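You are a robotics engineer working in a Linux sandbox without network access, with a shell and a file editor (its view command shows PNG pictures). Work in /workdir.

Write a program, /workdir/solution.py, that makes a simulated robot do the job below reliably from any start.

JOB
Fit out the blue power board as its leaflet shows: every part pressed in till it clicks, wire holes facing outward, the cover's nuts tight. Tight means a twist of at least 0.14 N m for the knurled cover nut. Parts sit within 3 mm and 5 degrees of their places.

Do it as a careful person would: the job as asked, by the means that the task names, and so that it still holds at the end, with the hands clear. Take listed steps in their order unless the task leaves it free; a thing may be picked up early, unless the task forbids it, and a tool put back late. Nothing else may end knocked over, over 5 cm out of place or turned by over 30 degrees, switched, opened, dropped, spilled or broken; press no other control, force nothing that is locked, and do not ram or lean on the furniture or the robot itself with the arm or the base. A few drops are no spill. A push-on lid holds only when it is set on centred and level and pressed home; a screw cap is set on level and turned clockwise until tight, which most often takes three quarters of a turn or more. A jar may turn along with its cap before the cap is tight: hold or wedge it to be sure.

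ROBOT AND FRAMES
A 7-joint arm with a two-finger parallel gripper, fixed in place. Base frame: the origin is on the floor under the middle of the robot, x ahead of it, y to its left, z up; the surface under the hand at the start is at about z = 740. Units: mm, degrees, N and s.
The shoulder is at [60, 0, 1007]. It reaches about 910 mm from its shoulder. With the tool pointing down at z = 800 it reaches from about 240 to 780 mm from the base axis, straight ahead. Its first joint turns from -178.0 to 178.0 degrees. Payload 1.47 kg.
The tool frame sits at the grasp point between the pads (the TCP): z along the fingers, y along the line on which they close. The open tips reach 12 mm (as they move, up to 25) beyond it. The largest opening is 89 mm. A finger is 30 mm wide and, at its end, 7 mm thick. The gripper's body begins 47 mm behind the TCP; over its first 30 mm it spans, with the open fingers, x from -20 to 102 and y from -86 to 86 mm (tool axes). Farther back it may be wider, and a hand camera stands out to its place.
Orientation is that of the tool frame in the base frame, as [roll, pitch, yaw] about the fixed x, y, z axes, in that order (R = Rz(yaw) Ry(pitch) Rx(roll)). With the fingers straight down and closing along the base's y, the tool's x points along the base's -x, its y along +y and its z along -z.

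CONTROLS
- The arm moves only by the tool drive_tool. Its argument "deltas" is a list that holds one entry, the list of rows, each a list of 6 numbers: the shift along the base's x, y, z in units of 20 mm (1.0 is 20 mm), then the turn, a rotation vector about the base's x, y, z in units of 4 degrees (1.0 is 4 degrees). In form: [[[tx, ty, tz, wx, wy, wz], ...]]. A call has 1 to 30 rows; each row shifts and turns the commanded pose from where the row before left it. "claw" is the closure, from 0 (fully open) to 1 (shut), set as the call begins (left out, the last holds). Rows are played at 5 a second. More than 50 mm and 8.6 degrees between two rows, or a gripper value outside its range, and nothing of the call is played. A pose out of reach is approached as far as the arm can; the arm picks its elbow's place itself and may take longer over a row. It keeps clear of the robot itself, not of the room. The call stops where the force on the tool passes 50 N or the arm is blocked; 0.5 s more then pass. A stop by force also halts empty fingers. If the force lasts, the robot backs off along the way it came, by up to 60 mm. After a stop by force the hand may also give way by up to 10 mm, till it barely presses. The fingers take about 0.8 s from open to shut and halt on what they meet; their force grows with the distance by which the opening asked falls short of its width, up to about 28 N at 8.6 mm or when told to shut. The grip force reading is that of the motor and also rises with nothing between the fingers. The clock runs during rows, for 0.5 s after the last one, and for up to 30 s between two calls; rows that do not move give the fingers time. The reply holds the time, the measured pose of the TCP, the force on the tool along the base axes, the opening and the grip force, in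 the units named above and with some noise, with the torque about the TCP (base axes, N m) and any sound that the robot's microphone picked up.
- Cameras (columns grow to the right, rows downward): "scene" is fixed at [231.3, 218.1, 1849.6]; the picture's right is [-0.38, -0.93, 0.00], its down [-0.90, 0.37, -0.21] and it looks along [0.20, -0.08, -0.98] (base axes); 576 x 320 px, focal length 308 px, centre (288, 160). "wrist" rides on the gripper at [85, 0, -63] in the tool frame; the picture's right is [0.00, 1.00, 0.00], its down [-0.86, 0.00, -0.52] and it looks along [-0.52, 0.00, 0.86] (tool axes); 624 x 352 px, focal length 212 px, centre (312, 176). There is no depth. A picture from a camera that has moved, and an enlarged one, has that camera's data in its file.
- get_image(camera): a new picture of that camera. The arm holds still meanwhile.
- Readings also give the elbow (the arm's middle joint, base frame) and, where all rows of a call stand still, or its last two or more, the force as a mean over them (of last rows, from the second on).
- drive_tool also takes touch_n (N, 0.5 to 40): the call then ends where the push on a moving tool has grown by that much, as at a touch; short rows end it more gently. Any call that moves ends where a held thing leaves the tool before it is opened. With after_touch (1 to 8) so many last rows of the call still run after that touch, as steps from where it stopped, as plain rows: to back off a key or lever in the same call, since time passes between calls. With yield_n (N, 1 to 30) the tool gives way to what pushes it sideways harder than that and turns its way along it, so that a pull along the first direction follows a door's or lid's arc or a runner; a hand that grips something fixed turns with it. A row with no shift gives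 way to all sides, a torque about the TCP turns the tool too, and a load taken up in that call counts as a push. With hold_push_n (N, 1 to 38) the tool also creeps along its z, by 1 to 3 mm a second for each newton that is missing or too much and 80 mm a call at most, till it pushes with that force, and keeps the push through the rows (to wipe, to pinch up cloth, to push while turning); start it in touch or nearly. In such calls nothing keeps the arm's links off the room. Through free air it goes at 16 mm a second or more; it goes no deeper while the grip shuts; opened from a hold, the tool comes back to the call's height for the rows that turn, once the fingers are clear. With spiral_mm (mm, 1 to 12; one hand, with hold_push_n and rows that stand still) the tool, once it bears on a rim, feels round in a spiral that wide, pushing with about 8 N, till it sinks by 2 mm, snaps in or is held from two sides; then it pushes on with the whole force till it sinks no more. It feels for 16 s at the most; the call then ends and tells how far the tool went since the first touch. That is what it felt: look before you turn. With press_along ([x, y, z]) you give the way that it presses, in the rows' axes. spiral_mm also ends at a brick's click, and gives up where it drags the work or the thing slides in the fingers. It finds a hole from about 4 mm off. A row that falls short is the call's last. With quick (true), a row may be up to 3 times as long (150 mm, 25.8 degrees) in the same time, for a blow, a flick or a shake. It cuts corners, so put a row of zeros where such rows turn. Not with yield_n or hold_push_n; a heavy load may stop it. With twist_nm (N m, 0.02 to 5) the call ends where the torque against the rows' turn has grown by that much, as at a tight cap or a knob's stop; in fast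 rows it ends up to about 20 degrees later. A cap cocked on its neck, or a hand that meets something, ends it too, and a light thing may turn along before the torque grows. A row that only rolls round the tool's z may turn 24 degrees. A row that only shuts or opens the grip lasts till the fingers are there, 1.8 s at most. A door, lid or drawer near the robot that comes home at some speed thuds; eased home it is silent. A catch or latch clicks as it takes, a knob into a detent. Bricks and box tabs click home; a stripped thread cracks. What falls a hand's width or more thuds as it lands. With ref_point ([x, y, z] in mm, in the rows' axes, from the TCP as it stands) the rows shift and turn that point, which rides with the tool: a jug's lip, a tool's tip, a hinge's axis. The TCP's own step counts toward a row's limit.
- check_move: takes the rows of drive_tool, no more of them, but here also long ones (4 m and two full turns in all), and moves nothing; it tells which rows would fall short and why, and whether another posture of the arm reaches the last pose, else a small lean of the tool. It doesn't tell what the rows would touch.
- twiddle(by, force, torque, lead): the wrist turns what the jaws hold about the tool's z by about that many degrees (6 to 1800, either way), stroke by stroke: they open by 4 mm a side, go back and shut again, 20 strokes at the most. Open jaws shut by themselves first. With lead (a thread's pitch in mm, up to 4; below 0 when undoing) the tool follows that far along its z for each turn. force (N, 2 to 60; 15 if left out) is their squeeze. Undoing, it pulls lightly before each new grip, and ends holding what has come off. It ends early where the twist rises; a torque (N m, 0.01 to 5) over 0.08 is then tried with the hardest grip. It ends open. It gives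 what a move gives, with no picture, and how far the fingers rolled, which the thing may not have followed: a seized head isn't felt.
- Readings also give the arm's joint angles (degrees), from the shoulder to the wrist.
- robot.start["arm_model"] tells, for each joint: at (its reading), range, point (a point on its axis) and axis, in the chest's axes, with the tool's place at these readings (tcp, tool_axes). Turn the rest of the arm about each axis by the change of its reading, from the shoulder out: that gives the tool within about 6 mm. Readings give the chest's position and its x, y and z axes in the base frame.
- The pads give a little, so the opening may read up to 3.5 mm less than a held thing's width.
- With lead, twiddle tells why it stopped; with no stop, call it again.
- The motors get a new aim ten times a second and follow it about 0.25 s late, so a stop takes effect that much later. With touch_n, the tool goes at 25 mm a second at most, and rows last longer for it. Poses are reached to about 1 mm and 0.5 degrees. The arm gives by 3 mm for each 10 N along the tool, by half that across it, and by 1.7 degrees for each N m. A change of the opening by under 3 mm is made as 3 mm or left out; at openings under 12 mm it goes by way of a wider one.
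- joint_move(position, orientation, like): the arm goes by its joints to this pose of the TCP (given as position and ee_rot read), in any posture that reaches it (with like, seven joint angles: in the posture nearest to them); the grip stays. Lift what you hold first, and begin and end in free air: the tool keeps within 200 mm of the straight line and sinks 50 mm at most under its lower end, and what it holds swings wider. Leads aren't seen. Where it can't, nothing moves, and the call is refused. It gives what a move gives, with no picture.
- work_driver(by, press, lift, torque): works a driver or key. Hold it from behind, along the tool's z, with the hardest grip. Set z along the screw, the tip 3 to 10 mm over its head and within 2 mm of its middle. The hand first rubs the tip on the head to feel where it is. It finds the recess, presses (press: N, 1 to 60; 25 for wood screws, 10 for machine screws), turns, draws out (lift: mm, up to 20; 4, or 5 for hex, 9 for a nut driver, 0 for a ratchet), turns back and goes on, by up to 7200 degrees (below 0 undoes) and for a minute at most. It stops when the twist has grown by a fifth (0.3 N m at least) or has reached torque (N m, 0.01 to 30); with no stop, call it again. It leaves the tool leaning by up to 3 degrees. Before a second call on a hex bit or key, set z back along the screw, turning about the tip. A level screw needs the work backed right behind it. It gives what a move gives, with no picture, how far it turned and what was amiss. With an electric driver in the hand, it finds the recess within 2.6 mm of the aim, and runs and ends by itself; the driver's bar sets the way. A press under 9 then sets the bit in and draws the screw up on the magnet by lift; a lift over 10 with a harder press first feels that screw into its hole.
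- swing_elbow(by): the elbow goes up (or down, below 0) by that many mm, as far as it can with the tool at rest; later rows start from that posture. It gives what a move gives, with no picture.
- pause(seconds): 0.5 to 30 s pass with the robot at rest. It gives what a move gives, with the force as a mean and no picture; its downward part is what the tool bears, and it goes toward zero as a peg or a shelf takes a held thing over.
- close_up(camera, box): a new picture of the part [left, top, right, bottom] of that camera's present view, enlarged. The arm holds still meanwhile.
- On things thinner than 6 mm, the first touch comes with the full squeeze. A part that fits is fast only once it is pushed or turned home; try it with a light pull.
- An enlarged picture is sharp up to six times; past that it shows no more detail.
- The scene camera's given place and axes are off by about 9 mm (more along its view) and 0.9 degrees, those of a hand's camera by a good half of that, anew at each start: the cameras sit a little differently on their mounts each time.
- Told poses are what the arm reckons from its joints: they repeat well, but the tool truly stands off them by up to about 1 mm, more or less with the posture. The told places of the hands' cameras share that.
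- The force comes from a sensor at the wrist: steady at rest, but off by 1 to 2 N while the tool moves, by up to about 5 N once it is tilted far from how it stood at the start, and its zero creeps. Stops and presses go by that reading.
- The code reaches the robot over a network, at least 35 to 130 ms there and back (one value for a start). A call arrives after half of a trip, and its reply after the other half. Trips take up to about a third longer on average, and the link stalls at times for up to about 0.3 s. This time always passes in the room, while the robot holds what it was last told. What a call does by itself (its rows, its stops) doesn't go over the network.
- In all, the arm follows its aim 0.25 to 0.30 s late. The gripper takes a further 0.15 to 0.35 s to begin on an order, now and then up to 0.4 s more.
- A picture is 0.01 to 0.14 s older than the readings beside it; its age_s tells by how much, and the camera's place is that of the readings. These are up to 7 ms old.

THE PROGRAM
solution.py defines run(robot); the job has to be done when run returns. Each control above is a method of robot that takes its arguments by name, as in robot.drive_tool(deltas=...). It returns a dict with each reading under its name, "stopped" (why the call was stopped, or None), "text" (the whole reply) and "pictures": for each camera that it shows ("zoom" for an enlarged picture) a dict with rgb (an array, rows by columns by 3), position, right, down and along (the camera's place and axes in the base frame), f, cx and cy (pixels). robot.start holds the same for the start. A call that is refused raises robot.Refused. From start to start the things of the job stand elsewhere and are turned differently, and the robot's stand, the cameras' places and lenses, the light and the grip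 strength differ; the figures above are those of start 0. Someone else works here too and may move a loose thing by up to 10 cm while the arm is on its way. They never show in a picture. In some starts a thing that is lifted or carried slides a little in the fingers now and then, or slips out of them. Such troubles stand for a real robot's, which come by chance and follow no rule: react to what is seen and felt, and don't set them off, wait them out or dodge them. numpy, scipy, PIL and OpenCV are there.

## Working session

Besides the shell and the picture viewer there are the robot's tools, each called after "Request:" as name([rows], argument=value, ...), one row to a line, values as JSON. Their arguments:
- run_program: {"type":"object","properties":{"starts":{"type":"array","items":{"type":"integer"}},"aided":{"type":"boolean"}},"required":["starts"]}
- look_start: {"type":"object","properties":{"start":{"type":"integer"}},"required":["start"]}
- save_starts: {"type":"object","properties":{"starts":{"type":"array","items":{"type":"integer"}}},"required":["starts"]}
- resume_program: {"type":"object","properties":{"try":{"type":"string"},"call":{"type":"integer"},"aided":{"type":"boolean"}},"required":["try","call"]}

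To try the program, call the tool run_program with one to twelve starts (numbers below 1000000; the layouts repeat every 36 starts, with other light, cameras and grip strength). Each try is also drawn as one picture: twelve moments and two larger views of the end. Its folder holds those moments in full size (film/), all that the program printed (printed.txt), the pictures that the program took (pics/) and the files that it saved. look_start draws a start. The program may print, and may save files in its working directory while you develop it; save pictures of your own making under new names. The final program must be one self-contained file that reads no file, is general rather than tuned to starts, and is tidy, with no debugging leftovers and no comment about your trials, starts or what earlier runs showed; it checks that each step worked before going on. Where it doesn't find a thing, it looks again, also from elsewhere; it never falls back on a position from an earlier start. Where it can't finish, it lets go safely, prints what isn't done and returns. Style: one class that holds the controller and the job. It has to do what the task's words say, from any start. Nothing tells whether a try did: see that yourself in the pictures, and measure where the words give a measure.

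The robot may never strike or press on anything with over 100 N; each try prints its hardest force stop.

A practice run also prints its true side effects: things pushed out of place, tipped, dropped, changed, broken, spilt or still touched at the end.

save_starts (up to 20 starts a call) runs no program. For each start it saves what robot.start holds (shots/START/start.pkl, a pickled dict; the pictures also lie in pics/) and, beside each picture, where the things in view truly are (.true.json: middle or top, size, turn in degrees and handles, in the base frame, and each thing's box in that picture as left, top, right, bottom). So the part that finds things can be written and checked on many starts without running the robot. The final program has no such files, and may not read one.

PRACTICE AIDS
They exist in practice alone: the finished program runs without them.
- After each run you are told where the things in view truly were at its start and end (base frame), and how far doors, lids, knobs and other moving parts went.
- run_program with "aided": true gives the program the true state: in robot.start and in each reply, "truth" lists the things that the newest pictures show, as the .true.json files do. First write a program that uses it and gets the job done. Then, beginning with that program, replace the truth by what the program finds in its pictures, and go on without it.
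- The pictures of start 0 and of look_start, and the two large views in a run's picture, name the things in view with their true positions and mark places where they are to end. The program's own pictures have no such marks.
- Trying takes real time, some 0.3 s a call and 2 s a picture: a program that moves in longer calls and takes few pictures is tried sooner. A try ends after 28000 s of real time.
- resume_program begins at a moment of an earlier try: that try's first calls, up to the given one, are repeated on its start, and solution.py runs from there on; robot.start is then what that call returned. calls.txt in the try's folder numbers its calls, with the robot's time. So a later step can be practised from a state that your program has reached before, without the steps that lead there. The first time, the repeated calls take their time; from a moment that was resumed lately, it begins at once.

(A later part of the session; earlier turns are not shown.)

```bash
cd /workdir; cat dev/src/a_geom.py dev/src/b_shape.py dev/src/c_models.py
```

```text
"""Fits out the blue power board: fuses, cover, nuts, relays, buzzer, module and terminals."""
from functools import lru_cache
from types import SimpleNamespace as Record

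import cv2
import numpy as np
from scipy import ndimage
from scipy.optimize import linear_sum_assignment
from scipy.spatial.transform import Rotation

# ---------------------------------------------------------------- poses (4 x 4, mm and degrees)

X, Y, Z = np.eye(3)


def turn(vector):
    """The rotation matrix of a rotation vector, or of several."""
    return Rotation.from_rotvec(vector, degrees=True).as_matrix()


def turn_vector(matrix):
    return Rotation.from_matrix(matrix).as_rotvec(degrees=True)


def pose(position=(0, 0, 0), rotation=None):
    position = np.asarray(position, float)
    rotation = np.eye(3) if rotation is None else np.asarray(rotation)
    out = np.zeros(np.broadcast_shapes(position.shape[:-1], rotation.shape[:-2]) + (4, 4))
    out[..., :3, :3], out[..., :3, 3], out[..., 3, 3] = rotation, position, 1
    return out


def flat_pose(x, y, z, yaw):
    return pose((x, y, z), turn(Z * yaw))


def inverse(frame):
    return np.linalg.inv(frame)


def carry(frame, points):
    """Points of a frame, or of several frames, in the outer frame."""
    points = np.asarray(points, float)
    shift = frame[..., None, :3, 3] if frame.ndim > 2 and points.ndim > 1 else frame[..., :3, 3]
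    if points.ndim == 1:
        return frame[..., :3, :3] @ points + shift
    return points @ np.swapaxes(frame[..., :3, :3], -1, -2) + shift


def shifted(frame, shift):
    return pose(frame[..., :3, 3] + shift, frame[..., :3, :3])


def unit(vector):
    return vector / np.maximum(np.linalg.norm(vector, axis=-1, keepdims=True), 1e-9)


def length(vector):
    return np.linalg.norm(vector, axis=-1)


def angle_between(a, b):
    return np.degrees(np.arccos(np.clip(np.sum(unit(a) * unit(b), -1), -1, 1)))


def yaw_of(frame):
    return np.degrees(np.arctan2(frame[..., 1, 0], frame[..., 0, 0]))


def gap(a, b):
    """How far apart two poses are: mm and degrees."""
    return length(a[:3, 3] - b[:3, 3]), length(turn_vector(a[:3, :3] @ b[:3, :3].T))


def aligning(a, b):
    """The smallest rotation that takes direction a to direction b."""
    return turn(unit(np.cross(a, b)) * angle_between(a, b))


# ---------------------------------------------------------------- shapes
# A shape is a list of sample points on its edges and of the boxes that fill it. A row of edge
# samples holds: point, tangent, the two faces' normals, fillet radius, kind, length stood for.

CREASE, LIMB, MARK, PIN = range(4)


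def edge(a, b, n1, n2, step, kind=CREASE, fillet=0.0):
    a, b = np.asarray(a, float), np.asarray(b, float)
    count = max(1, int(round(length(b - a) / step + 0.013)))
    points = a + (b - a) * ((np.arange(count) + 0.5) / count)[:, None]
    rest = np.r_[unit(b - a), n1, n2, fillet, kind, length(b - a) / count]
    return np.c_[points, np.tile(rest, (count, 1))]


def box_edges(low, high, step, fillet=0.0, floor=True, corner=0.0):
    """The edges of a box; without the floor's if it grows out of something."""
    ends = np.array([low, high], float) + np.array([[fillet], [-fillet]])
    rows = []
    for along in range(3):
        i, j = (along + 1) % 3, (along + 2) % 3
        for si in (0, 1):
            for sj in (0, 1):
                if along == 2 and corner or not floor and (i == 2 and not si or j == 2 and not sj):
                    continue
                a, b = ends[0].copy(), ends[1].copy()
                a[i] = b[i] = ends[si, i]
                a[j] = b[j] = ends[sj, j]
                a[along] += corner
                b[along] -= corner
                rows.append(edge(a, b, np.eye(3)[i] * (2 * si - 1), np.eye(3)[j] * (2 * sj - 1),
                                 step, CREASE, fillet))
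    return np.vstack(rows)


def outline(corners, normal, step, kind=MARK, closed=True):
    """A line drawn on a face, or the rim of a thin blade, which shows from both sides."""
    corners, normal = np.asarray(corners, float), np.asarray(normal, float)
    pairs = list(zip(corners, np.roll(corners, -1, 0)))[:None if closed else -1]
    other = -normal if kind == PIN else normal
    return np.vstack([edge(a, b, normal, other, step, kind) for a, b in pairs])


def rectangle(x, y, z, wide, deep, step):
    signs = np.array([(-1, -1), (1, -1), (1, 1), (-1, 1)]) / 2
    return outline([(x + a * wide, y + b * deep, z) for a, b in signs], Z, step)


def circle(x, y, z, radius, step, normal=Z, rim=False, fillet=0.0):
    count = max(8, int(round(2 * np.pi * round(radius) / step)))
    a = np.arange(count) * 2 * np.pi / count
    out = np.c_[np.cos(a), np.sin(a), np.zeros(count)]
    face = np.tile(normal, (count, 1))
    points = np.array([x, y, z]) + out * (radius - fillet) - face * fillet
    rest = np.tile([fillet, CREASE if rim else MARK, 2 * np.pi * radius / count], (count, 1))
    return np.c_[points, np.cross(Z, out), face, out if rim else face, rest]


def cylinder_edges(x, y, z0, z1, radius, step, fillet=0.0, floor=True):
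    rows = [circle(x, y, z1, radius, step, Z, True, fillet)]
    if floor:
        rows.append(circle(x, y, z0, radius, step, -Z, True, fillet))
    for a in np.arange(0, 360, 15):
        at = np.array([x, y, 0]) + turn(Z * a)[:, 0] * radius
        rows.append(edge(at + Z * (z0 + fillet), at + Z * (z1 - fillet), turn(Z * (a - 7.5))[:, 0],
                         turn(Z * (a + 7.5))[:, 0], step, LIMB))
    return np.vstack(rows)


def block(x, y, z0, z1, wide, deep):
    return [(x - wide / 2, y - deep / 2, z0), (x + wide / 2, y + deep / 2, z1)]


def disc_blocks(x, y, z0, z1, radius):
    """Boxes that together nearly fill a cylinder."""
    return [block(x, y, z0, z1, 2 * radius * np.cos(a), 2 * radius * np.sin(a))
            for a in np.radians([20, 45, 70])]


def box_points(box, step):
    """Points on the faces of a box."""
    low, high = np.asarray(box, float)
    lines = [np.linspace(a, b, max(2, int(np.ceil((b - a) / step)) + 1)) for a, b in zip(low, high)]
    points = np.stack(np.meshgrid(*lines), -1).reshape(-1, 3)
    return points[((points == low) | (points == high)).any(1)]


def make_shape(rows, boxes, **extra):
    rows = np.vstack(rows)
    return Record(points=rows[:, :3], tangent=rows[:, 3:6], n1=rows[:, 6:9], n2=rows[:, 9:12],
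                  fillet=rows[:, 12], kind=rows[:, 13].astype(int), span=rows[:, 14],
                  boxes=np.array(boxes, float).reshape(-1, 2, 3), **extra)


def hidden(points, eye, boxes, shrink=0.25):
    """Which points lie behind or in one of the boxes, seen from the eye."""
    if not len(boxes) or not len(points):
        return np.zeros(len(points), bool)
    ray = (eye - points).astype(np.float32)
    ray[np.abs(ray) < 1e-6] = 1e-6
    near = np.zeros((len(points), len(boxes)), np.float32)
    far = np.ones_like(near)
    for k in range(3):
        a = (boxes[:, 0, k] + shrink - points[:, k, None]).astype(np.float32) / ray[:, k, None]
        b = (boxes[:, 1, k] - shrink - points[:, k, None]).astype(np.float32) / ray[:, k, None]
        near, far = np.maximum(near, np.minimum(a, b)), np.minimum(far, np.maximum(a, b))
    return (near < far).any(1)


def seen_edges(shape, eye):
    """The edge samples that show from the eye (shape's frame): index, point, is it a contour."""
    ray = unit(eye - shape.points)
    f1, f2 = np.sum(shape.n1 * ray, 1), np.sum(shape.n2 * ray, 1)
    contour = f1 * f2 <= 0
    shown = np.maximum(f1, f2) > np.where(shape.kind == MARK, 0.2, 0)
    shown &= (contour | (shape.kind != LIMB)) & (np.abs(np.sum(shape.tangent * ray, 1)) < 0.96)
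    index = np.flatnonzero(shown)
    middle = unit(shape.n1[index] + shape.n2[index])
    side = unit(np.cross(ray[index], shape.tangent[index]))
    side *= np.sign(np.sum(side * middle, 1))[:, None]
    fillet = shape.fillet[index, None]
    points = shape.points[index] + np.where(contour[index, None], side, middle) * fillet
    clear = ~hidden(shape.points[index] + (shape.n1[index] + shape.n2[index]) * fillet, eye, shape.boxes)
    return index[clear], points[clear], contour[index[clear]]


# ---------------------------------------------------------------- the kit
# The board's frame lies on the table under its middle, with x along the rows as the leaflet shows
# them and y toward the relays. A part's frame is in the middle of its body's underside, and has
# the board's axes once the part is fitted.

TABLE = 740.0
FUSE_SEATS = [(-86 + 24 * k, 0, 17.0) for k in range(6)]
RELAY_SEATS = [(-98 + 46 * k, 47, 21.1) for k in range(4)]
BUZZER_SEAT, MODULE_SEAT = (100, -8, 16.6), (94, 42, 17.3)
TERMINAL_SEATS = {6: (-90, -48, 16.2), 2: (-45, -48, 16.2), 4: (-2, -48, 16.2), 3: (42, -48, 16.2),
                  5: (90, -48, 16.2)}
STUDS, STUD_TOP, SHOULDER, COVER_REST = (-113, 61), 50.0, 33.6, 21.6
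POCKETS = {3: (-52, -35), 2: (0, -35), 4: (52, -35), 6: (-42, 12), 5: (42, 12)}
TRAY_TOP, POCKET_TOP = 6.0, 15.0


def solid_shape(solids, rows, step, extra=(), **more):
    """A shape of boxes, each with the options of its edges, and of further edges and boxes."""
    edges = [box_edges(*box, step, **options) for box, options in solids]
    return make_shape(edges + rows, [box for box, _ in solids] + list(extra), **more)


def board_shape():
    solids = [(block(0, 0, 0, 6, 256, 146), dict(corner=7, fillet=0.5)),
              (block(0, 0, 6, 7.6, 246, 136), dict(corner=2, floor=False))]
    sockets = [(seat, 30) for seat in RELAY_SEATS] + [(seat, 21) for seat in FUSE_SEATS]
    for (x, y, z), wide in sockets + [(MODULE_SEAT, 38), (BUZZER_SEAT, 21.7)]:
        solids.append((block(x, y, 7.6, z, wide, wide), dict(fillet=0.3)))
    rows = [rectangle(x, y + side, z, 1.7, 6.0, 3) for x, y, z in FUSE_SEATS for side in (-4.6, 4.6)]
    for poles, (x, y, z) in TERMINAL_SEATS.items():
        solids.append((block(x, y, 7.6, z, 5.08 * poles + 7.3, 12.4), {}))
        rows.append(rectangle(x, y, z, 5.08 * poles + 3.5, 8.6, 3))
    rows += [cylinder_edges(x, 0, SHOULDER, STUD_TOP, 2.5, 3, 0.8, False) for x in STUDS]
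    rows += [circle(x, y, 9.2, 2.9, 2) for x in (-117, 117) for y in (-62, 62)]
    posts = [box for x in STUDS for box in disc_blocks(x, 0, 7.6, SHOULDER, 4.7) + disc_blocks(x, 0, 7, STUD_TOP, 2.5)]
    return solid_shape(solids, rows, 3, posts, size=(256, 146), plate=solid_shape(solids[:1], [], 4), floor=7.6, nests=[])


def tray_shape(size, nests, pegs=()):
    solids = [(block(0, 0, 0, TRAY_TOP, *size), dict(corner=7, fillet=0.5))]
    solids += [(block(x, y, TRAY_TOP, z, wide + 7.2, deep + 7.2), dict(floor=False)) for x, y, z, wide, deep in nests]
    solids += [(block(x, y, TRAY_TOP, 9.5, 3.4, 3.4), dict(floor=False)) for x, y in pegs]
    return solid_shape(solids, [rectangle(*nest, 3) for nest in nests], 3, size=size,
                       plate=solid_shape(solids[:1], [], 4), floor=TRAY_TOP, nests=nests)


def box_corners(box):
    return np.array([(x, y, z) for x in np.array(box)[:, 0] for y in np.array(box)[:, 1] for z in np.array(box)[:, 2]], float)


def part_shape(solids, rows, step, extra=(), body=None, hulls=None, alike=360, blades=(), metal=None, radial=False):
    """A part. Its body is what the jaws take, its hulls have its colour and its blades the metal's.
    It looks the same when turned about its z by alike degrees; if radial, its body is round."""
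    shape = solid_shape(solids, rows + list(blades), step, extra, alike=alike, metal=metal, radial=radial,
                        blades=[samples[:, :3] for samples in blades])
    shape.body = np.array(body or solids[0][0], float)
    shape.hulls = hulls or [box_corners(shape.body)]
    shape.corners = np.vstack([box_corners(box) for box in shape.boxes])
    shape.middle = (shape.corners.min(0) + shape.corners.max(0)) / 2
    shape.core = 0.6 * box_corners(shape.body) + 0.4 * shape.body.mean(0)
    shape.radius = length(shape.corners - shape.middle).max()
    shape.pins = -shape.corners[:, 2].min()
    return shape


def drum(z0, z1, radius):
    return [np.vstack([circle(0, 0, z, radius, 4)[:, :3] for z in (z0, z1)])]


def blade(x, y, along, wide, long, tip, taper):
    bends = [(-wide, 0), (-wide, taper - long), (-tip, -long), (tip, -long), (wide, taper - long), (wide, 0)]
    return outline([(x, y, 0) + along * a / 2 + Z * z for a, z in bends], np.cross(along, Z), 1.5, PIN, False)


def fuse_shape():
    solids = [(block(0, 0, 0, 10, 4.3, 18.5), dict(fillet=0.3)), (block(0, 0, 10, 12.3, 5.6, 19.1), dict(fillet=0.3))]
    blades = [blade(0, y, Y, 5.1, 6.6, 3.2, 1.6) for y in (-4.7, 4.7)]
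    return part_shape(solids, [], 1.5, [block(0, 0, -6.6, 0, 0.45, 14.5)], block(0, 0, 0, 12.3, 5, 19), alike=180,
                      blades=blades, metal="grey")


def relay_shape():
    spots = [(-8.5, 0, Y), (8.5, 0, Y), (0, 8, X), (0, -8, Y)]
    return part_shape([(block(0, 0, 0, 25, 28, 28), dict(fillet=1.1))], [rectangle(0, -10.15, 25, 22, 3.2, 1.5)], 2,
                      [block(0, -1.4, -11, -10.6, 18, 20)], metal="brass",
                      blades=[blade(x, y, way, 6.5, 11, 4.5, 1.3) for x, y, way in spots])


def terminal_shape(poles):
    long = 3.8 + 5.08 * poles
    solids = [(block(0, 0, 0, 14, long, 15), dict(fillet=0.7)), (block(0, 2, -6.6, 0, long - 1.8, 7.1), {})]
    tip = outline([(a * (long / 2 - 1.9), 2 + b * 2.55, -7.9) for a, b in ((-1, -1), (1, -1), (1, 1), (-1, 1))], -Z, 1.5)
    holes = [outline([(x - 1.5, -7.5, 4), (x + 1.5, -7.5, 4), (x + 1.5, -7.5, 8.6), (x - 1.5, -7.5, 8.6)], -Y, 1.5)
             for x in 5.08 * (np.arange(poles) - (poles - 1) / 2)]
    return part_shape(solids, [tip] + holes, 1.5, [block(0, 2, -7.9, -6.6, long - 3.8, 5.1)],
                      hulls=[box_corners(solids[0][0]), box_corners(block(0, 2, -7.6, 0, long - 2, 6.9))])


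def module_shape():
    fins = [(block(4.69 * k, 3.55, 10.2, 22.15, 1.5, 32.7), dict(floor=False)) for k in range(-4, 5)]
    pins = [cylinder_edges(x, y, -5.9, 0, 1, 1.5) for x, y in ((-12, 12), (-12, -12), (12, 5), (12, -5))]
    return part_shape([(block(0, 0, 0, 10.2, 40, 40), dict(fillet=0.85))] + fins, pins, 2.5,
                      [block(0, 0, -5.9, -5.5, 26, 26)], block(0, 0, 0, 22.15, 40, 40))


def buzzer_shape():
    rows = [cylinder_edges(0, 0, 0, 15, 11.9, 2, 0.9), circle(0, 0, 15, 2, 1.5)]
    rows += [cylinder_edges(x, 0, -6, 0, 0.8, 1.5) for x in (-6, 6)]
    return part_shape([], rows, 2, disc_blocks(0, 0, 0, 15, 11.9) + [block(0, 0, -6, -5.6, 13.6, 1.6)],
                      block(0, 0, 0, 15, 23.8, 23.8), drum(0, 15, 11.8), 180, radial=True)


def nut_shape():
    rows = [cylinder_edges(0, 0, 3.4, 12.4, 11.06, 2), circle(0, 0, 12.4, 2.5, 1.5), circle(0, 0, 0, 2.5, 1.5, -Z),
            cylinder_edges(0, 0, 0, 3.4, 5.5, 2)]
    return part_shape([], rows, 2, disc_blocks(0, 0, 3.4, 12.4, 11.06) + disc_blocks(0, 0, 0, 3.4, 5.5),
                      block(0, 0, 3.4, 12.4, 22, 22), drum(3.4, 12.4, 11.06), 10, radial=True)


def cover_shape():
    rim = outline([(-97, -17, 15), (97, -17, 15), (97, 17, 15), (-97, 17, 15)], Z, 3, PIN)
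    holes = [circle(x, 0, 15, 3, 1) for x in (-87, 87)]
    shape = part_shape([], [rim] + holes, 3, [block(0, 0, 0, 15, 194, 34)], block(0, 0, 0, 15, 194, 34), alike=180)
    shape.kind[:] = MARK
    return shape


BOARD = board_shape()
SMALL_TRAY = tray_shape((170, 216), [(-60 + 24 * k, -82, 13.6, 1.7, 15.8) for k in range(6)]
                        + [(x, y, POCKET_TOP, 2.7 + 5.08 * poles, 7.8) for poles, (x, y) in POCKETS.items()],
                        [(-30, 72), (30, 72)])
RELAY_TRAY = tray_shape((152, 200), [(x, y, 18, 22.6, 24.5) for x in (-38, 38) for y in (-70, -5)]
                        + [(-38, 62.5, 13.5, 28, 28), (38, 62.5, 13.5, 15.8, 3.6)])
FUSE, RELAY, MODULE, BUZZER, NUT, COVER = (fuse_shape(), relay_shape(), module_shape(), buzzer_shape(), nut_shape(),
                                           cover_shape())
TERMINALS = {poles: terminal_shape(poles) for poles in TERMINAL_SEATS}


def job_parts():
    """The leaflet's steps, each a list of parts with their seats on the board."""
    def part(name, shape, colour, seat):
        return Record(name=name, shape=shape, colour=colour, seat=pose(seat), frame=None, fitted=False)

    fuses = zip(("purple", "orange", "brown", "red", "blue", "yellow"), FUSE_SEATS)
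    relays = zip(("black", "grey", "yellow", "teal"), RELAY_SEATS)
    return [[part(f"{colour} fuse", FUSE, colour, seat) for colour, seat in fuses],
            [part("cover", COVER, None, (np.mean(STUDS), 0, COVER_REST))],
            [part(f"{side} nut", NUT, "brass", (x, 0, COVER_REST + 15)) for side, x in zip(("left", "right"), STUDS)],
            [part(f"{colour} relay", RELAY, colour, seat) for colour, seat in relays],
            [part("buzzer", BUZZER, "black", BUZZER_SEAT), part("module", MODULE, "grey", MODULE_SEAT)],
            [part(f"{poles} pole terminal", TERMINALS[poles], "green", seat) for poles, seat in TERMINAL_SEATS.items()]]


# ---------------------------------------------------------------- the hand, in the tool's frame

def tip_of(opening):
    """How far the fingertips reach beyond the TCP; they move on an arc."""
    return np.sqrt(55 ** 2 - (opening / 2 - 9) ** 2) - 29.9


@lru_cache(maxsize=256)
def hand_boxes(opening):
    half, tip = opening / 2, tip_of(opening)
    side = [(15.7, half, half + 7, tip - 40, tip), (10.5, half + 7, half + 13, tip - 40, tip - 10.5),
            (18, half + 2, half + 20, tip - 55, tip - 38), (18, min(half, 14), half + 36, -77, tip - 54)]
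    boxes = [[(-x, min(s * a, s * b), z0), (x, max(s * a, s * b), z1)] for x, a, b, z0, z1 in side for s in (-1, 1)]
    return np.array(boxes + [[(-20, -52, -77), (20, 52, -50)]])


@lru_cache(maxsize=256)
def hand_points(opening):
    """Points all over the hand, the camera and the flange."""
    rear = [[(45, -24, -105), (104, 24, -48)], [(-38, -52, -150), (38, 52, -77)], [(-42, -42, -250), (42, 42, -150)]]
    return np.vstack([box_points(box, 2.4 if k < 4 else 5 if k < 8 else 10)
                      for k, box in enumerate(list(hand_boxes(opening)) + rear)])


def finger_shape(opening):
    """Those edges of the fingers that stand out against what lies behind them."""
    half, tip, rows = opening / 2, tip_of(opening), []
    for s in (-1, 1):
        rows += [edge((-14.6, s * half, tip - 32), (-14.6, s * half, tip - 5), -X, -s * Y, 1.5),
                 edge((-11, s * half, tip - 0.6), (11, s * half, tip - 0.6), Z, -s * Y, 1.5),
                 edge((15.7, s * (half + 6.9), tip - 9), (15.7, s * (half + 6.9), tip - 4), X, s * Y, 1),
                 edge((14.7, s * (half + 2.5), tip - 0.4), (14.7, s * (half + 5.5), tip - 0.4), X, Z, 1)]
    return make_shape(rows, [])
```

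```bash
cd /workdir; cat dev/src/d_view.py dev/src/d_w_colour.py dev/src/e_search.py
```

```text
# ---------------------------------------------------------------- pictures and edge fitting

def camera_pose(picture):
    axes = Rotation.from_matrix(np.c_[picture["right"], picture["down"], picture["along"]])
    return pose(picture["position"], axes.as_matrix())


def make_view(picture, opening, tool, mount):
    """A picture of the hand camera, with the tool's pose and the camera's true place on the tool."""
    rgb = np.asarray(picture["rgb"], np.uint8)
    soft = cv2.GaussianBlur(rgb.astype(np.float32), (0, 0), 0.9)
    level = cv2.GaussianBlur(soft.mean(2), (0, 0), 2.0)[..., None] + 25
    dx = cv2.Sobel(soft, cv2.CV_32F, 1, 0, scale=1 / 8) / level
    dy = cv2.Sobel(soft, cv2.CV_32F, 0, 1, scale=1 / 8) / level
    grain = max(0.002, float(np.percentile(length(dx[::3, ::3]), 35)))
    return Record(rgb=rgb, soft=soft, dx=dx, dy=dy, grain=grain, tool=tool, camera=tool @ mount,
                  opening=opening, f=float(picture["f"]), size=np.array(rgb.shape[1::-1]),
                  centre=np.array([picture["cx"], picture["cy"]]) - 0.5, screens=[])


def project(view, points):
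    """Pixels and depths of points of the base frame."""
    local = (points - view.camera[:3, 3]) @ view.camera[:3, :3]
    depth = np.maximum(local[..., 2], 1.0)
    return local[..., :2] / depth[..., None] * view.f + view.centre, depth


def rays(view, pixels):
    local = (np.asarray(pixels, float) - view.centre) / view.f
    return unit(np.concatenate([local, np.ones(local.shape[:-1] + (1,))], -1)) @ view.camera[:3, :3].T


def on_level(view, pixels, z):
    """Where the rays of these pixels meet the level z."""
    ray, eye = rays(view, pixels), view.camera[:3, 3]
    return eye + ray * ((z - eye[2]) / np.minimum(ray[..., 2], -1e-3))[..., None]


def sample(image, pixels):
    pixels = np.asarray(pixels, np.float32)
    flat = pixels.reshape(1, -1, 2) if pixels.ndim != 3 else pixels
    if not flat.size:
        return np.zeros(pixels.shape[:-1] + image.shape[2:], image.dtype)
    out = cv2.remap(image, flat[..., 0], flat[..., 1], cv2.INTER_LINEAR, borderMode=cv2.BORDER_REPLICATE)
    return out.reshape(pixels.shape[:-1] + image.shape[2:])


def in_sight(view, points, margin=3, hand=True):
    """Which points are in the picture and neither behind the hand nor behind a known thing."""
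    pixels, depth = project(view, points)
    good = (depth > 20) & ((pixels > margin) & (pixels < view.size - 1 - margin)).all(-1)
    screens = view.screens + [(view.tool, hand_boxes(round(view.opening, 1)))] * hand
    for frame, boxes in screens:
        back = inverse(frame)
        good[good] = ~hidden(carry(back, points[good]), carry(back, view.camera[:3, 3]), boxes)
    return good


def find_edges(view, shape, frame, reach, hand=True):
    """Looks up to reach mm to both sides of each edge sample for the edge in the picture."""
    eye = view.camera[:3, 3]
    index, points, contour = seen_edges(shape, carry(inverse(frame), eye))
    points = carry(frame, points)
    good = in_sight(view, points, hand=hand)
    index, points, contour = index[good], points[good], contour[good]
    across = unit(np.cross(points - eye, shape.tangent[index] @ frame[:3, :3].T))
    found = Record(index=index, points=points, across=across, contour=contour,
                   offset=np.zeros(len(index)), strength=np.zeros(len(index)), pixel=np.ones(len(index)))
    if not len(index):
        return found
    pixels, _ = project(view, points)
    normal = unit((across @ view.camera[:3, :3])[:, :2])
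    scale = np.sum((project(view, points + 0.1 * across)[0] - pixels) * normal, 1) / 0.1
    half = int(np.ceil(max(2.0, reach * np.median(scale)))) + 1
    steps = np.arange(-half, half + 1)
    line = pixels[:, None] + steps[:, None] * normal[:, None]
    dx, dy = sample(view.dx, line), sample(view.dy, line)
    nx, ny = normal[:, 0, None, None], normal[:, 1, None, None]
    power = length(dx * nx + dy * ny)
    clean = np.maximum(power - 1.5 * length(dx * ny - dy * nx) - 1.5 * view.grain, 0)[:, 1:-1]
    peak = (power[:, 1:-1] >= power[:, :-2]) & (power[:, 1:-1] > power[:, 2:])
    strength = peak * clean / (clean + 0.012)
    best = np.argmax(strength * np.exp(-(steps[1:-1] / (0.8 * half)) ** 2), 1)
    row = np.arange(len(best))
    a, b, c = power[row, best], power[row, best + 1], power[row, best + 2]
    fine = np.clip(0.5 * (a - c) / np.minimum(a - 2 * b + c, -1e-9), -0.5, 0.5)
    found.offset, found.strength, found.pixel = (steps[best + 1] + fine) / scale, strength[row, best], 1 / scale
    return found


def edge_weights(found, shape, reach):
    width = np.maximum(0.35 * reach, 0.6 * found.pixel)
    return (found.strength * shape.span[found.index] / (1 + (found.offset / width) ** 2) ** 2
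            / (found.pixel ** 2 + 0.1 ** 2) * 0.1)


def levers(found, about):
    """How each edge sample moves across itself with a shift (mm) and a turn (degrees)."""
    return np.c_[found.across, np.radians(np.cross(found.points - about, found.across))]


def moved(frame, change):
    return pose(frame[:3, 3] + change[:3], turn(change[3:6]) @ frame[:3, :3])


def fit_shape(views, shape, frame, reaches=(2.5, 1.5, 0.8, 0.5), spread=(9, 9, 9, 20, 20, 20),
              axes=np.eye(3), slack=0.4):
    """Fits a shape's pose to the edges of the views. It stays near the given pose, within about
    spread (mm, degrees, along axes); each view may be off by slack mm, as the arm is."""
    first, count = frame, len(views)
    both = np.kron(np.eye(2), axes)
    prior = np.zeros((6 + 3 * count,) * 2)
    prior[:6, :6] = both @ np.diag(1 / np.square(np.asarray(spread, float))) @ both.T
    prior[6:, 6:] = np.eye(3 * count) / (slack if count > 1 else 0.001) ** 2
    drift = np.zeros((count, 3))
    for reach in reaches:
        away = np.r_[frame[:3, 3] - first[:3, 3], turn_vector(frame[:3, :3] @ first[:3, :3].T), drift.ravel()]
        matrix, vector = prior.copy(), -prior @ away
        for k, view in enumerate(views):
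            found = find_edges(view, shape, shifted(frame, drift[k]), reach)
            rows = np.zeros((len(found.index), len(vector)))
            rows[:, :6], rows[:, 6 + 3 * k:9 + 3 * k] = levers(found, frame[:3, 3]), found.across
            weighted = rows.T * edge_weights(found, shape, reach)
            matrix += weighted @ rows
            vector += weighted @ found.offset
        change = np.linalg.solve(matrix, vector)
        frame, drift = moved(frame, change), drift + change[6:].reshape(-1, 3)
    return frame, drift


def fit_mount(views, mount):
    """The camera's true place on the tool, from pictures of the fingers at different openings."""
    shapes = [finger_shape(view.opening) for view in views]
    tries = np.mgrid[-10:10.1, -10:10.1, -22:22.1:2].reshape(3, -1).T @ mount[:3, :3].T
    score = 0
    for view, shape in zip(views, shapes):
        view.camera = view.tool @ mount
        power = np.minimum(np.hypot(length(view.dx), length(view.dy)), 0.08)
        dark = cv2.erode(view.soft.max(2), np.ones((5, 5), np.uint8)) < 90
        pixels = project(view, carry(view.tool, shape.points - tries[:, None]))[0]
        score = score + sample(cv2.GaussianBlur(power * dark, (0, 0), 2.0), pixels).mean(1)
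    mount = shifted(mount, tries[np.argmax(score)])
    for reach in (2.0, 1.5, 1.0, 0.7, 0.5, 0.4, 0.3):
        matrix, vector, strength = np.diag([0.1] * 3 + [1.0] * 3), np.zeros(6), []
        for view, shape in zip(views, shapes):
            view.camera = view.tool @ mount
            found = find_edges(view, shape, view.tool, reach, hand=False)
            rows = -levers(found, view.camera[:3, 3]) @ np.kron(np.eye(2), view.tool[:3, :3])
            weighted = rows.T * edge_weights(found, shape, reach)
            matrix, vector = matrix + weighted @ rows, vector + weighted @ found.offset
            strength += list(found.strength * (np.abs(found.offset) < 0.15))
        mount = moved(mount, np.linalg.solve(matrix, vector))
    return mount, np.mean(strength)


# ---------------------------------------------------------------- colours

# Red and blue against green, and the brightness against the table's, all as logarithms.
PALETTE = {"purple": (0.32, 0.56, 0.05), "orange": (0.57, -0.71, 0.36), "brown": (0.31, -0.31, -0.21),
           "red": (1.09, -0.09, 0.24), "blue": (-0.5, 0.5, 0.19), "yellow": (0.16, -1.35, 0.42),
           "teal": (-0.97, -0.02, -0.05), "green": (-0.79, -0.53, 0.16), "brass": (0.26, -0.9, 0.3),
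           "grey": (-0.03, 0.01, -0.15), "black": (0.0, 0.0, -1.1)}
TABLE_TINT = np.array([0.82, 1.0, 1.11], np.float32)


def colour_cast(views):
    """The camera's colour cast, from the table, which fills most of these views."""
    smooth = np.vstack([view.soft[::4, ::4][length(view.dx[::4, ::4]) + length(view.dy[::4, ::4]) < 5 * view.grain]
                        for view in views])
    smooth = smooth[smooth[:, 1] > 60]
    tints = smooth / smooth[:, 1:2]
    tint = np.median(tints, 0)
    for reach in (0.12, 0.06, 0.03):
        tint = np.median(tints[length(tints - tint) < reach], 0)
    return (tint / TABLE_TINT).astype(np.float32)


def chroma_of(rgb):
    """Red and blue against green, whatever the brightness."""
    logs = np.log(rgb + 10)
    return logs[..., ::2] - logs[..., 1:2]


def add_colours(view, cast):
    """Gives a view its true colours, and marks where it shows the bare table."""
    view.colour = view.soft / cast
    view.chroma = chroma_of(view.colour)
    view.tinge = cv2.GaussianBlur(view.chroma - chroma_of(view.colour[..., 1:2] * TABLE_TINT), (0, 0), 1.0)
    like = length(view.tinge) < 0.085
    view.light = float(np.median(view.colour[..., 1][like])) if like.mean() > 0.05 else 150.0
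    view.bare = like & (view.colour[..., 1] > 0.3 * view.light)
    view.likeness, view.backdrop, view.explained = {}, np.zeros(like.shape, np.uint8), np.zeros(like.shape, np.uint8)
    return view


def paint(image, view, points, value):
    """Fills the outline of these points in an image of the view's size."""
    pixels, depth = project(view, points)
    if (depth > 15).any():
        hull = cv2.convexHull(np.clip(pixels[depth > 15] * 4, -20000, 20000).astype(np.int32))
        cv2.fillConvexPoly(image, hull, value, shift=2)
    return image


def open_mask(view):
    """Where the view isn't blocked by the hand."""
    if not hasattr(view, "open"):
        mask = np.ones(view.rgb.shape[:2], np.uint8)
        for box in hand_boxes(round(view.opening, 1)):
            paint(mask, view, carry(view.tool, box_points(box + [[-1], [1]], 6)), 0)
        view.open = mask > 0
    return view.open


def add_backdrop(view, things):
    """Marks the known things in a view: where they show, which edges are theirs, and what they hide."""
    view.likeness, view.screens = {}, []
    view.backdrop[:], view.explained[:] = 0, 0
    for shape, frame in things:
        middle, depth = project(view, frame[:3, 3])
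        if (np.abs(middle - view.centre) > view.size / 2 + view.f / depth * np.abs(shape.boxes).max() * 1.5).any():
            continue
        view.screens.append((frame, shape.boxes))
        for box in shape.boxes:
            paint(view.backdrop, view, carry(frame, box_corners(box + [[-0.7], [0.7]])), 2 if shape is BOARD else 1)
        index, points, _ = seen_edges(shape, carry(inverse(frame), view.camera[:3, 3]))
        half = shape.tangent[index] * shape.span[index, None] / 2
        pixels, depths = project(view, carry(frame, np.stack([points - half, points + half], 1).reshape(-1, 3)))
        lines = np.round(pixels).astype(np.int32).reshape(-1, 2, 2)[(depths.reshape(-1, 2) > 20).all(1)]
        cv2.polylines(view.explained, list(lines), False, 1, int(round(min(12, 1 + 1.4 * view.f / depth))))
    return view


def likeness(view, colour):
    """How well each pixel fits a colour: 0 to 1, and a half where the backdrop has that colour too."""
    if colour not in view.likeness:
        wanted = np.array(PALETTE[colour][:2], np.float32)
        strength = length(wanted)
        if strength > 0.1:
            nearest = np.clip(view.chroma @ wanted / strength ** 2, 0.5, 1.35)[..., None] * wanted
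            like = 1 / (1 + (length(view.chroma - nearest) / (0.08 + 0.1 * strength)) ** 4)
            masked = (view.backdrop == 2) & (colour in ("blue", "green"))
        else:
            like = 1 / (1 + (length(view.chroma) / 0.16) ** 4) * ~view.bare
            masked = view.backdrop > 0
        view.likeness[colour] = np.where(masked, np.minimum(like, 0.52), like).astype(np.float32)
    return view.likeness[colour]


# ---------------------------------------------------------------- searching for a part's pose

BINS = 8


def ridges(view):
    """The strength (0 to 1) and the doubled direction of the edges in a view."""
    if not hasattr(view, "ridge"):
        tensor = [np.sum(a * b, 2) for a, b in ((view.dx, view.dx), (view.dy, view.dy), (view.dx, view.dy))]
        ridge = cv2.morphologyEx(np.sqrt(tensor[0] + tensor[1]), cv2.MORPH_TOPHAT, np.ones((7, 7), np.uint8))
        ridge = np.maximum(ridge - 2 * view.grain, 0)
        view.ridge, view.direction = ridge / (ridge + 0.012), np.arctan2(2 * tensor[2], tensor[0] - tensor[1])
    return np.where(view.explained, np.minimum(view.ridge, 0.3), view.ridge), view.direction


def make_patch(view, centre, radius, cell, colour):
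    """The view about a point, one pixel to a cell (mm): the nearness of edges by direction, and the colour."""
    middle, depth = project(view, centre)
    zoom, half = view.f / depth * cell, int(radius / cell)
    low = np.clip(middle - half * zoom - 4, 0, view.size - 2).astype(int)
    high = np.clip(middle + half * zoom + 4, low + 2, view.size).astype(int)
    window = np.s_[low[1]:high[1], low[0]:high[0]]
    ridge, direction = (image[window] for image in ridges(view))
    warp = np.c_[np.eye(2) * zoom, middle - half * zoom - low]
    grow, step = np.ones((int(zoom / 2) * 2 + 1,) * 2, np.uint8), np.ones((3, 3), np.uint8)

    def cut(image):
        return cv2.warpAffine(image.astype(np.float32), warp, (2 * half + 1,) * 2,
                              flags=cv2.INTER_LINEAR | cv2.WARP_INVERSE_MAP, borderValue=0.3)

    layers = []
    for k in range(BINS):
        layer = ridge * np.clip((np.cos(direction - 2 * np.pi * k / BINS) - 0.3) / 0.5, 0, 1)
        layer = cut(cv2.dilate(cv2.GaussianBlur(layer, (3, 3), 0.6), grow))
        near = cv2.dilate(layer, step)
        layers.append(np.maximum(layer, np.maximum(0.8 * near, 0.45 * cv2.dilate(near, step))))
    layers.append(cut(likeness(view, colour)[window]))
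    return Record(view=view, layers=np.ravel(layers), middle=middle, zoom=zoom, half=half)


@lru_cache(maxsize=None)
def sphere_points(count):
    k = np.arange(count) + 0.5
    z, a = 1 - 2 * k / count, np.pi * (1 + 5 ** 0.5) * k
    return np.c_[np.sqrt(1 - z * z) * np.cos(a), np.sqrt(1 - z * z) * np.sin(a), z]


def edge_worth(shape, index, contour):
    kind = shape.kind[index]
    return shape.span[index] * np.where(kind == PIN, 1.3, np.where(contour, 1.0, 0.5))


def aspects(shape, count=56):
    """For many directions of view, a fixed number of the edge samples that show, with their worth."""
    if not hasattr(shape, "aspects"):
        picks, worths = [], []
        for way in sphere_points(400):
            index, _, contour = seen_edges(shape, shape.middle + way * 200)
            total = np.cumsum(edge_worth(shape, index, contour))
            picks.append(index[np.searchsorted(total, (np.arange(count) + 0.5) / count * total[-1])])
            worths.append(total[-1])
        shape.aspects = np.array(picks), np.array(worths)
    return shape.aspects


def coarse_poses(patches, shape, rotations, places, keep):
    """Tries each rotation with the shape's middle at each place, and returns the best poses."""
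    picks, worths = aspects(shape)
    centre, across = places.mean(0), np.swapaxes(rotations, 1, 2)
    total = np.zeros((len(rotations), len(places)), np.float32)
    for patch in patches:
        view, size = patch.view, 2 * patch.half + 1
        aspect = np.argmax(unit(view.camera[:3, 3] - centre) @ rotations @ sphere_points(400).T, 1)
        index = picks[aspect]
        points = centre + (shape.points[index] - shape.middle) @ across
        pixels = project(view, points)[0]
        way = project(view, points + shape.tangent[index] @ across)[0] - pixels
        layer = np.round((np.arctan2(way[..., 1], way[..., 0]) / np.pi + 0.5) * BINS).astype(int) % BINS
        inner = project(view, centre + (shape.core - shape.middle) @ across)[0]
        shifts = np.round((project(view, places)[0] - project(view, centre)[0]) / patch.zoom).astype(int)
        shifts, which = np.unique(shifts[:, 1] * size + shifts[:, 0], return_inverse=True)
        means = []
        for spots, layers in ((pixels, layer), (inner, BINS)):
            cell = np.round((spots - patch.middle) / patch.zoom).astype(int) + patch.half
            cell = (layers * size + cell[..., 1]) * size + cell[..., 0]
            means.append(np.stack([patch.layers.take(cell + shift, mode="clip").mean(1) for shift in shifts], 1))
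        total += ((means[0] - 0.3) * (worths[aspect] / worths.mean())[:, None] ** 0.5 + 0.5 * means[1])[:, which]
    lowest = ((shape.corners - shape.middle) @ rotations[:, 2].T).min(0)[:, None] + places[:, 2]
    total[lowest < TABLE - 1 - shape.radius / 10] = -9
    poses = []
    for flat in np.argsort(-total, axis=None)[:1500]:
        r, p = np.unravel_index(flat, total.shape)
        if all(length(places[p] - place) > shape.radius / 3 or np.trace(rotations[r] @ other.T) < 2.86
               for place, other in poses):
            poses.append((places[p], rotations[r]))
            if len(poses) == keep:
                break
    return [pose(place - rotation @ shape.middle, rotation) for place, rotation in poses]


def edge_support(views, shape, frame, drift=None):
    """How well a pose explains the edges: a score to compare poses by, and the share that is found."""
    score, hit, whole = 0.0, 0.0, 1e-6
    for k, view in enumerate(views):
        found = find_edges(view, shape, frame if drift is None else shifted(frame, drift[k]), 0.7)
        match = found.strength * np.exp(-(found.offset / np.maximum(0.45, 1.2 * found.pixel)) ** 2)
        worth = edge_worth(shape, found.index, found.contour)
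        hit, whole = hit + worth @ match, whole + worth.sum()
        if view.screens:
            match = np.where(sample(view.explained, project(view, found.points)[0]), np.minimum(match, 0.45), match)
        score += worth @ (match - 0.3)
    return score / len(views), hit / whole


def silhouette(view, hulls, frame):
    mask = np.zeros(view.bare.shape, np.uint8)
    for hull in hulls:
        paint(mask, view, carry(frame, hull), 1)
    return (mask > 0) & open_mask(view)


def rate(views, shape, colour, frame, drift):
    """A pose with its score, the share of its edges that show, and how much of it has the colour."""
    score, share = edge_support(views, shape, frame, drift)
    fills = []
    for view, shift in zip(views, drift):
        body = silhouette(view, shape.hulls, shifted(frame, shift))
        area = np.sum(likeness(view, colour)[body] - 0.5)
        if shape.blades:
            area += np.sum(likeness(view, shape.metal)[silhouette(view, shape.blades, shifted(frame, shift)) & ~body] - 0.4)
        score += 0.6 * area * (project(view, frame[:3, 3])[1] / view.f) ** 2 / len(views)
        fills += [likeness(view, colour)[body].mean()] if body.any() else []
    sunk = TABLE - 1.5 - carry(frame, shape.corners)[:, 2].min()
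    return Record(shape=shape, colour=colour, frame=frame, drift=drift, share=share, fill=np.mean(fills or 0),
                  score=score - shape.radius * max(0, sunk))


def refine(views, shape, colour, frame, reach=2.5, **options):
    frame, drift = fit_shape(views, shape, frame, (reach, 0.65 * reach, 0.4 * reach, 0.8, 0.5), **options)
    return rate(views, shape, colour, frame, drift)


@lru_cache(maxsize=None)
def rotations_of(alike, resting):
    """Rotations in which a part lies or stands flat, or all rotations."""
    ups = [Z, -Z, X, Y, -X, -Y] if resting else sphere_points(150)
    if alike < 90:
        ups = [turn(Y * tilt)[:, 2] for tilt in range(0, 181, 90 if resting else 15)]
    elif alike == 180:
        ups = [up for up in ups if up[0] + 0.01 * up[1] >= 0]
    tilts = [aligning(up, Z) if up[2] > -0.999 else turn(X * 180) for up in ups]
    return np.array([turn(Z * yaw) @ tilt for tilt in tilts for yaw in range(0, 360, 10 if resting else 15)])


def grid_places(centre, radius, levels, step):
    line = np.arange(-int(radius / step), int(radius / step) + 1) * step
    return np.array([(centre[0] + a, centre[1] + b, z) for a in line for b in line for z in levels
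                     if a * a + b * b <= radius * radius + 1])


def match_part(views, shape, colour, spot, radius, thorough=True):
    """The pose of a part, with its middle within radius of a spot, that fits the views best."""
    cell = shape.radius / 15
    low = min(np.ptp(shape.corners, axis=0)) / 2
    levels = TABLE + np.arange(low, shape.radius * 0.7 + 12 + max(0, spot[2] - TABLE - 16), 2.6 * cell)
    centre = np.r_[spot[:2], levels.mean()]
    patches = [make_patch(view, centre, radius + 1.5 * shape.radius + 15, cell, colour) for view in views]
    frames = coarse_poses(patches, shape, rotations_of(shape.alike, True), grid_places(centre, radius, levels, 2 * cell), 7)
    best = max((refine(views, shape, colour, frame, 2.5 * cell) for frame in frames), key=lambda found: found.score)
    if thorough:
        middle = carry(best.frame, shape.middle)
        places = grid_places(middle, 3.2 * cell, middle[2] + np.array([-2, 0, 2]) * cell, 2 * cell)
        frames = coarse_poses(patches, shape, rotations_of(shape.alike, False), places, 6)
        best = max([best] + [refine(views, shape, colour, frame, 2.5 * cell) for frame in frames], key=lambda found: found.score)
    return best


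def best_turn(views, found):
    """Tries a found part in the other rotations that give it nearly the same outline."""
    shape, middle = found.shape, found.shape.body.mean(0)
    swaps = [pose(middle - rotation @ middle, rotation) for rotation in Rotation.create_group("O").as_matrix()
             if np.allclose(np.abs(rotation) @ np.ptp(shape.body, axis=0), np.ptp(shape.body, axis=0), atol=3.1)
             and np.trace(rotation) < 2.9 and (shape.alike == 360 or rotation[2, 2] < 0.5)]
    others = [refine(views, shape, found.colour, found.frame @ swap, 2.0) for swap in swaps]
    ranked = sorted([found] + others, key=lambda other: -other.score)
    rivals = [other.score for other in ranked if gap(other.frame, ranked[0].frame)[1] > 45]
    ranked[0].lead = ranked[0].score - max(rivals, default=-99)
    return ranked[0]


def shade_of(views, found):
    """A found part's own colour, in the palette's terms."""
    shades = []
    for view, shift in zip(views, found.drift):
        mask = silhouette(view, found.shape.hulls, shifted(found.frame, shift))
        if mask.sum() > 20:
            shades.append(np.r_[np.median(view.chroma[mask], 0), np.log(np.median(view.colour[mask].max(1)) / view.light)])
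    return np.median(shades, 0) if shades else np.zeros(3)


def colour_gap(shade, colour):
    wanted = np.array(PALETTE[colour])
    paler = np.clip(shade[:2] @ wanted[:2] / max(wanted[:2] @ wanted[:2], 0.01), 0.75, 1.25)
    return np.hypot(length(shade[:2] - paler * wanted[:2]), 0.25 * (shade[2] + 0.12 - wanted[2]))
```

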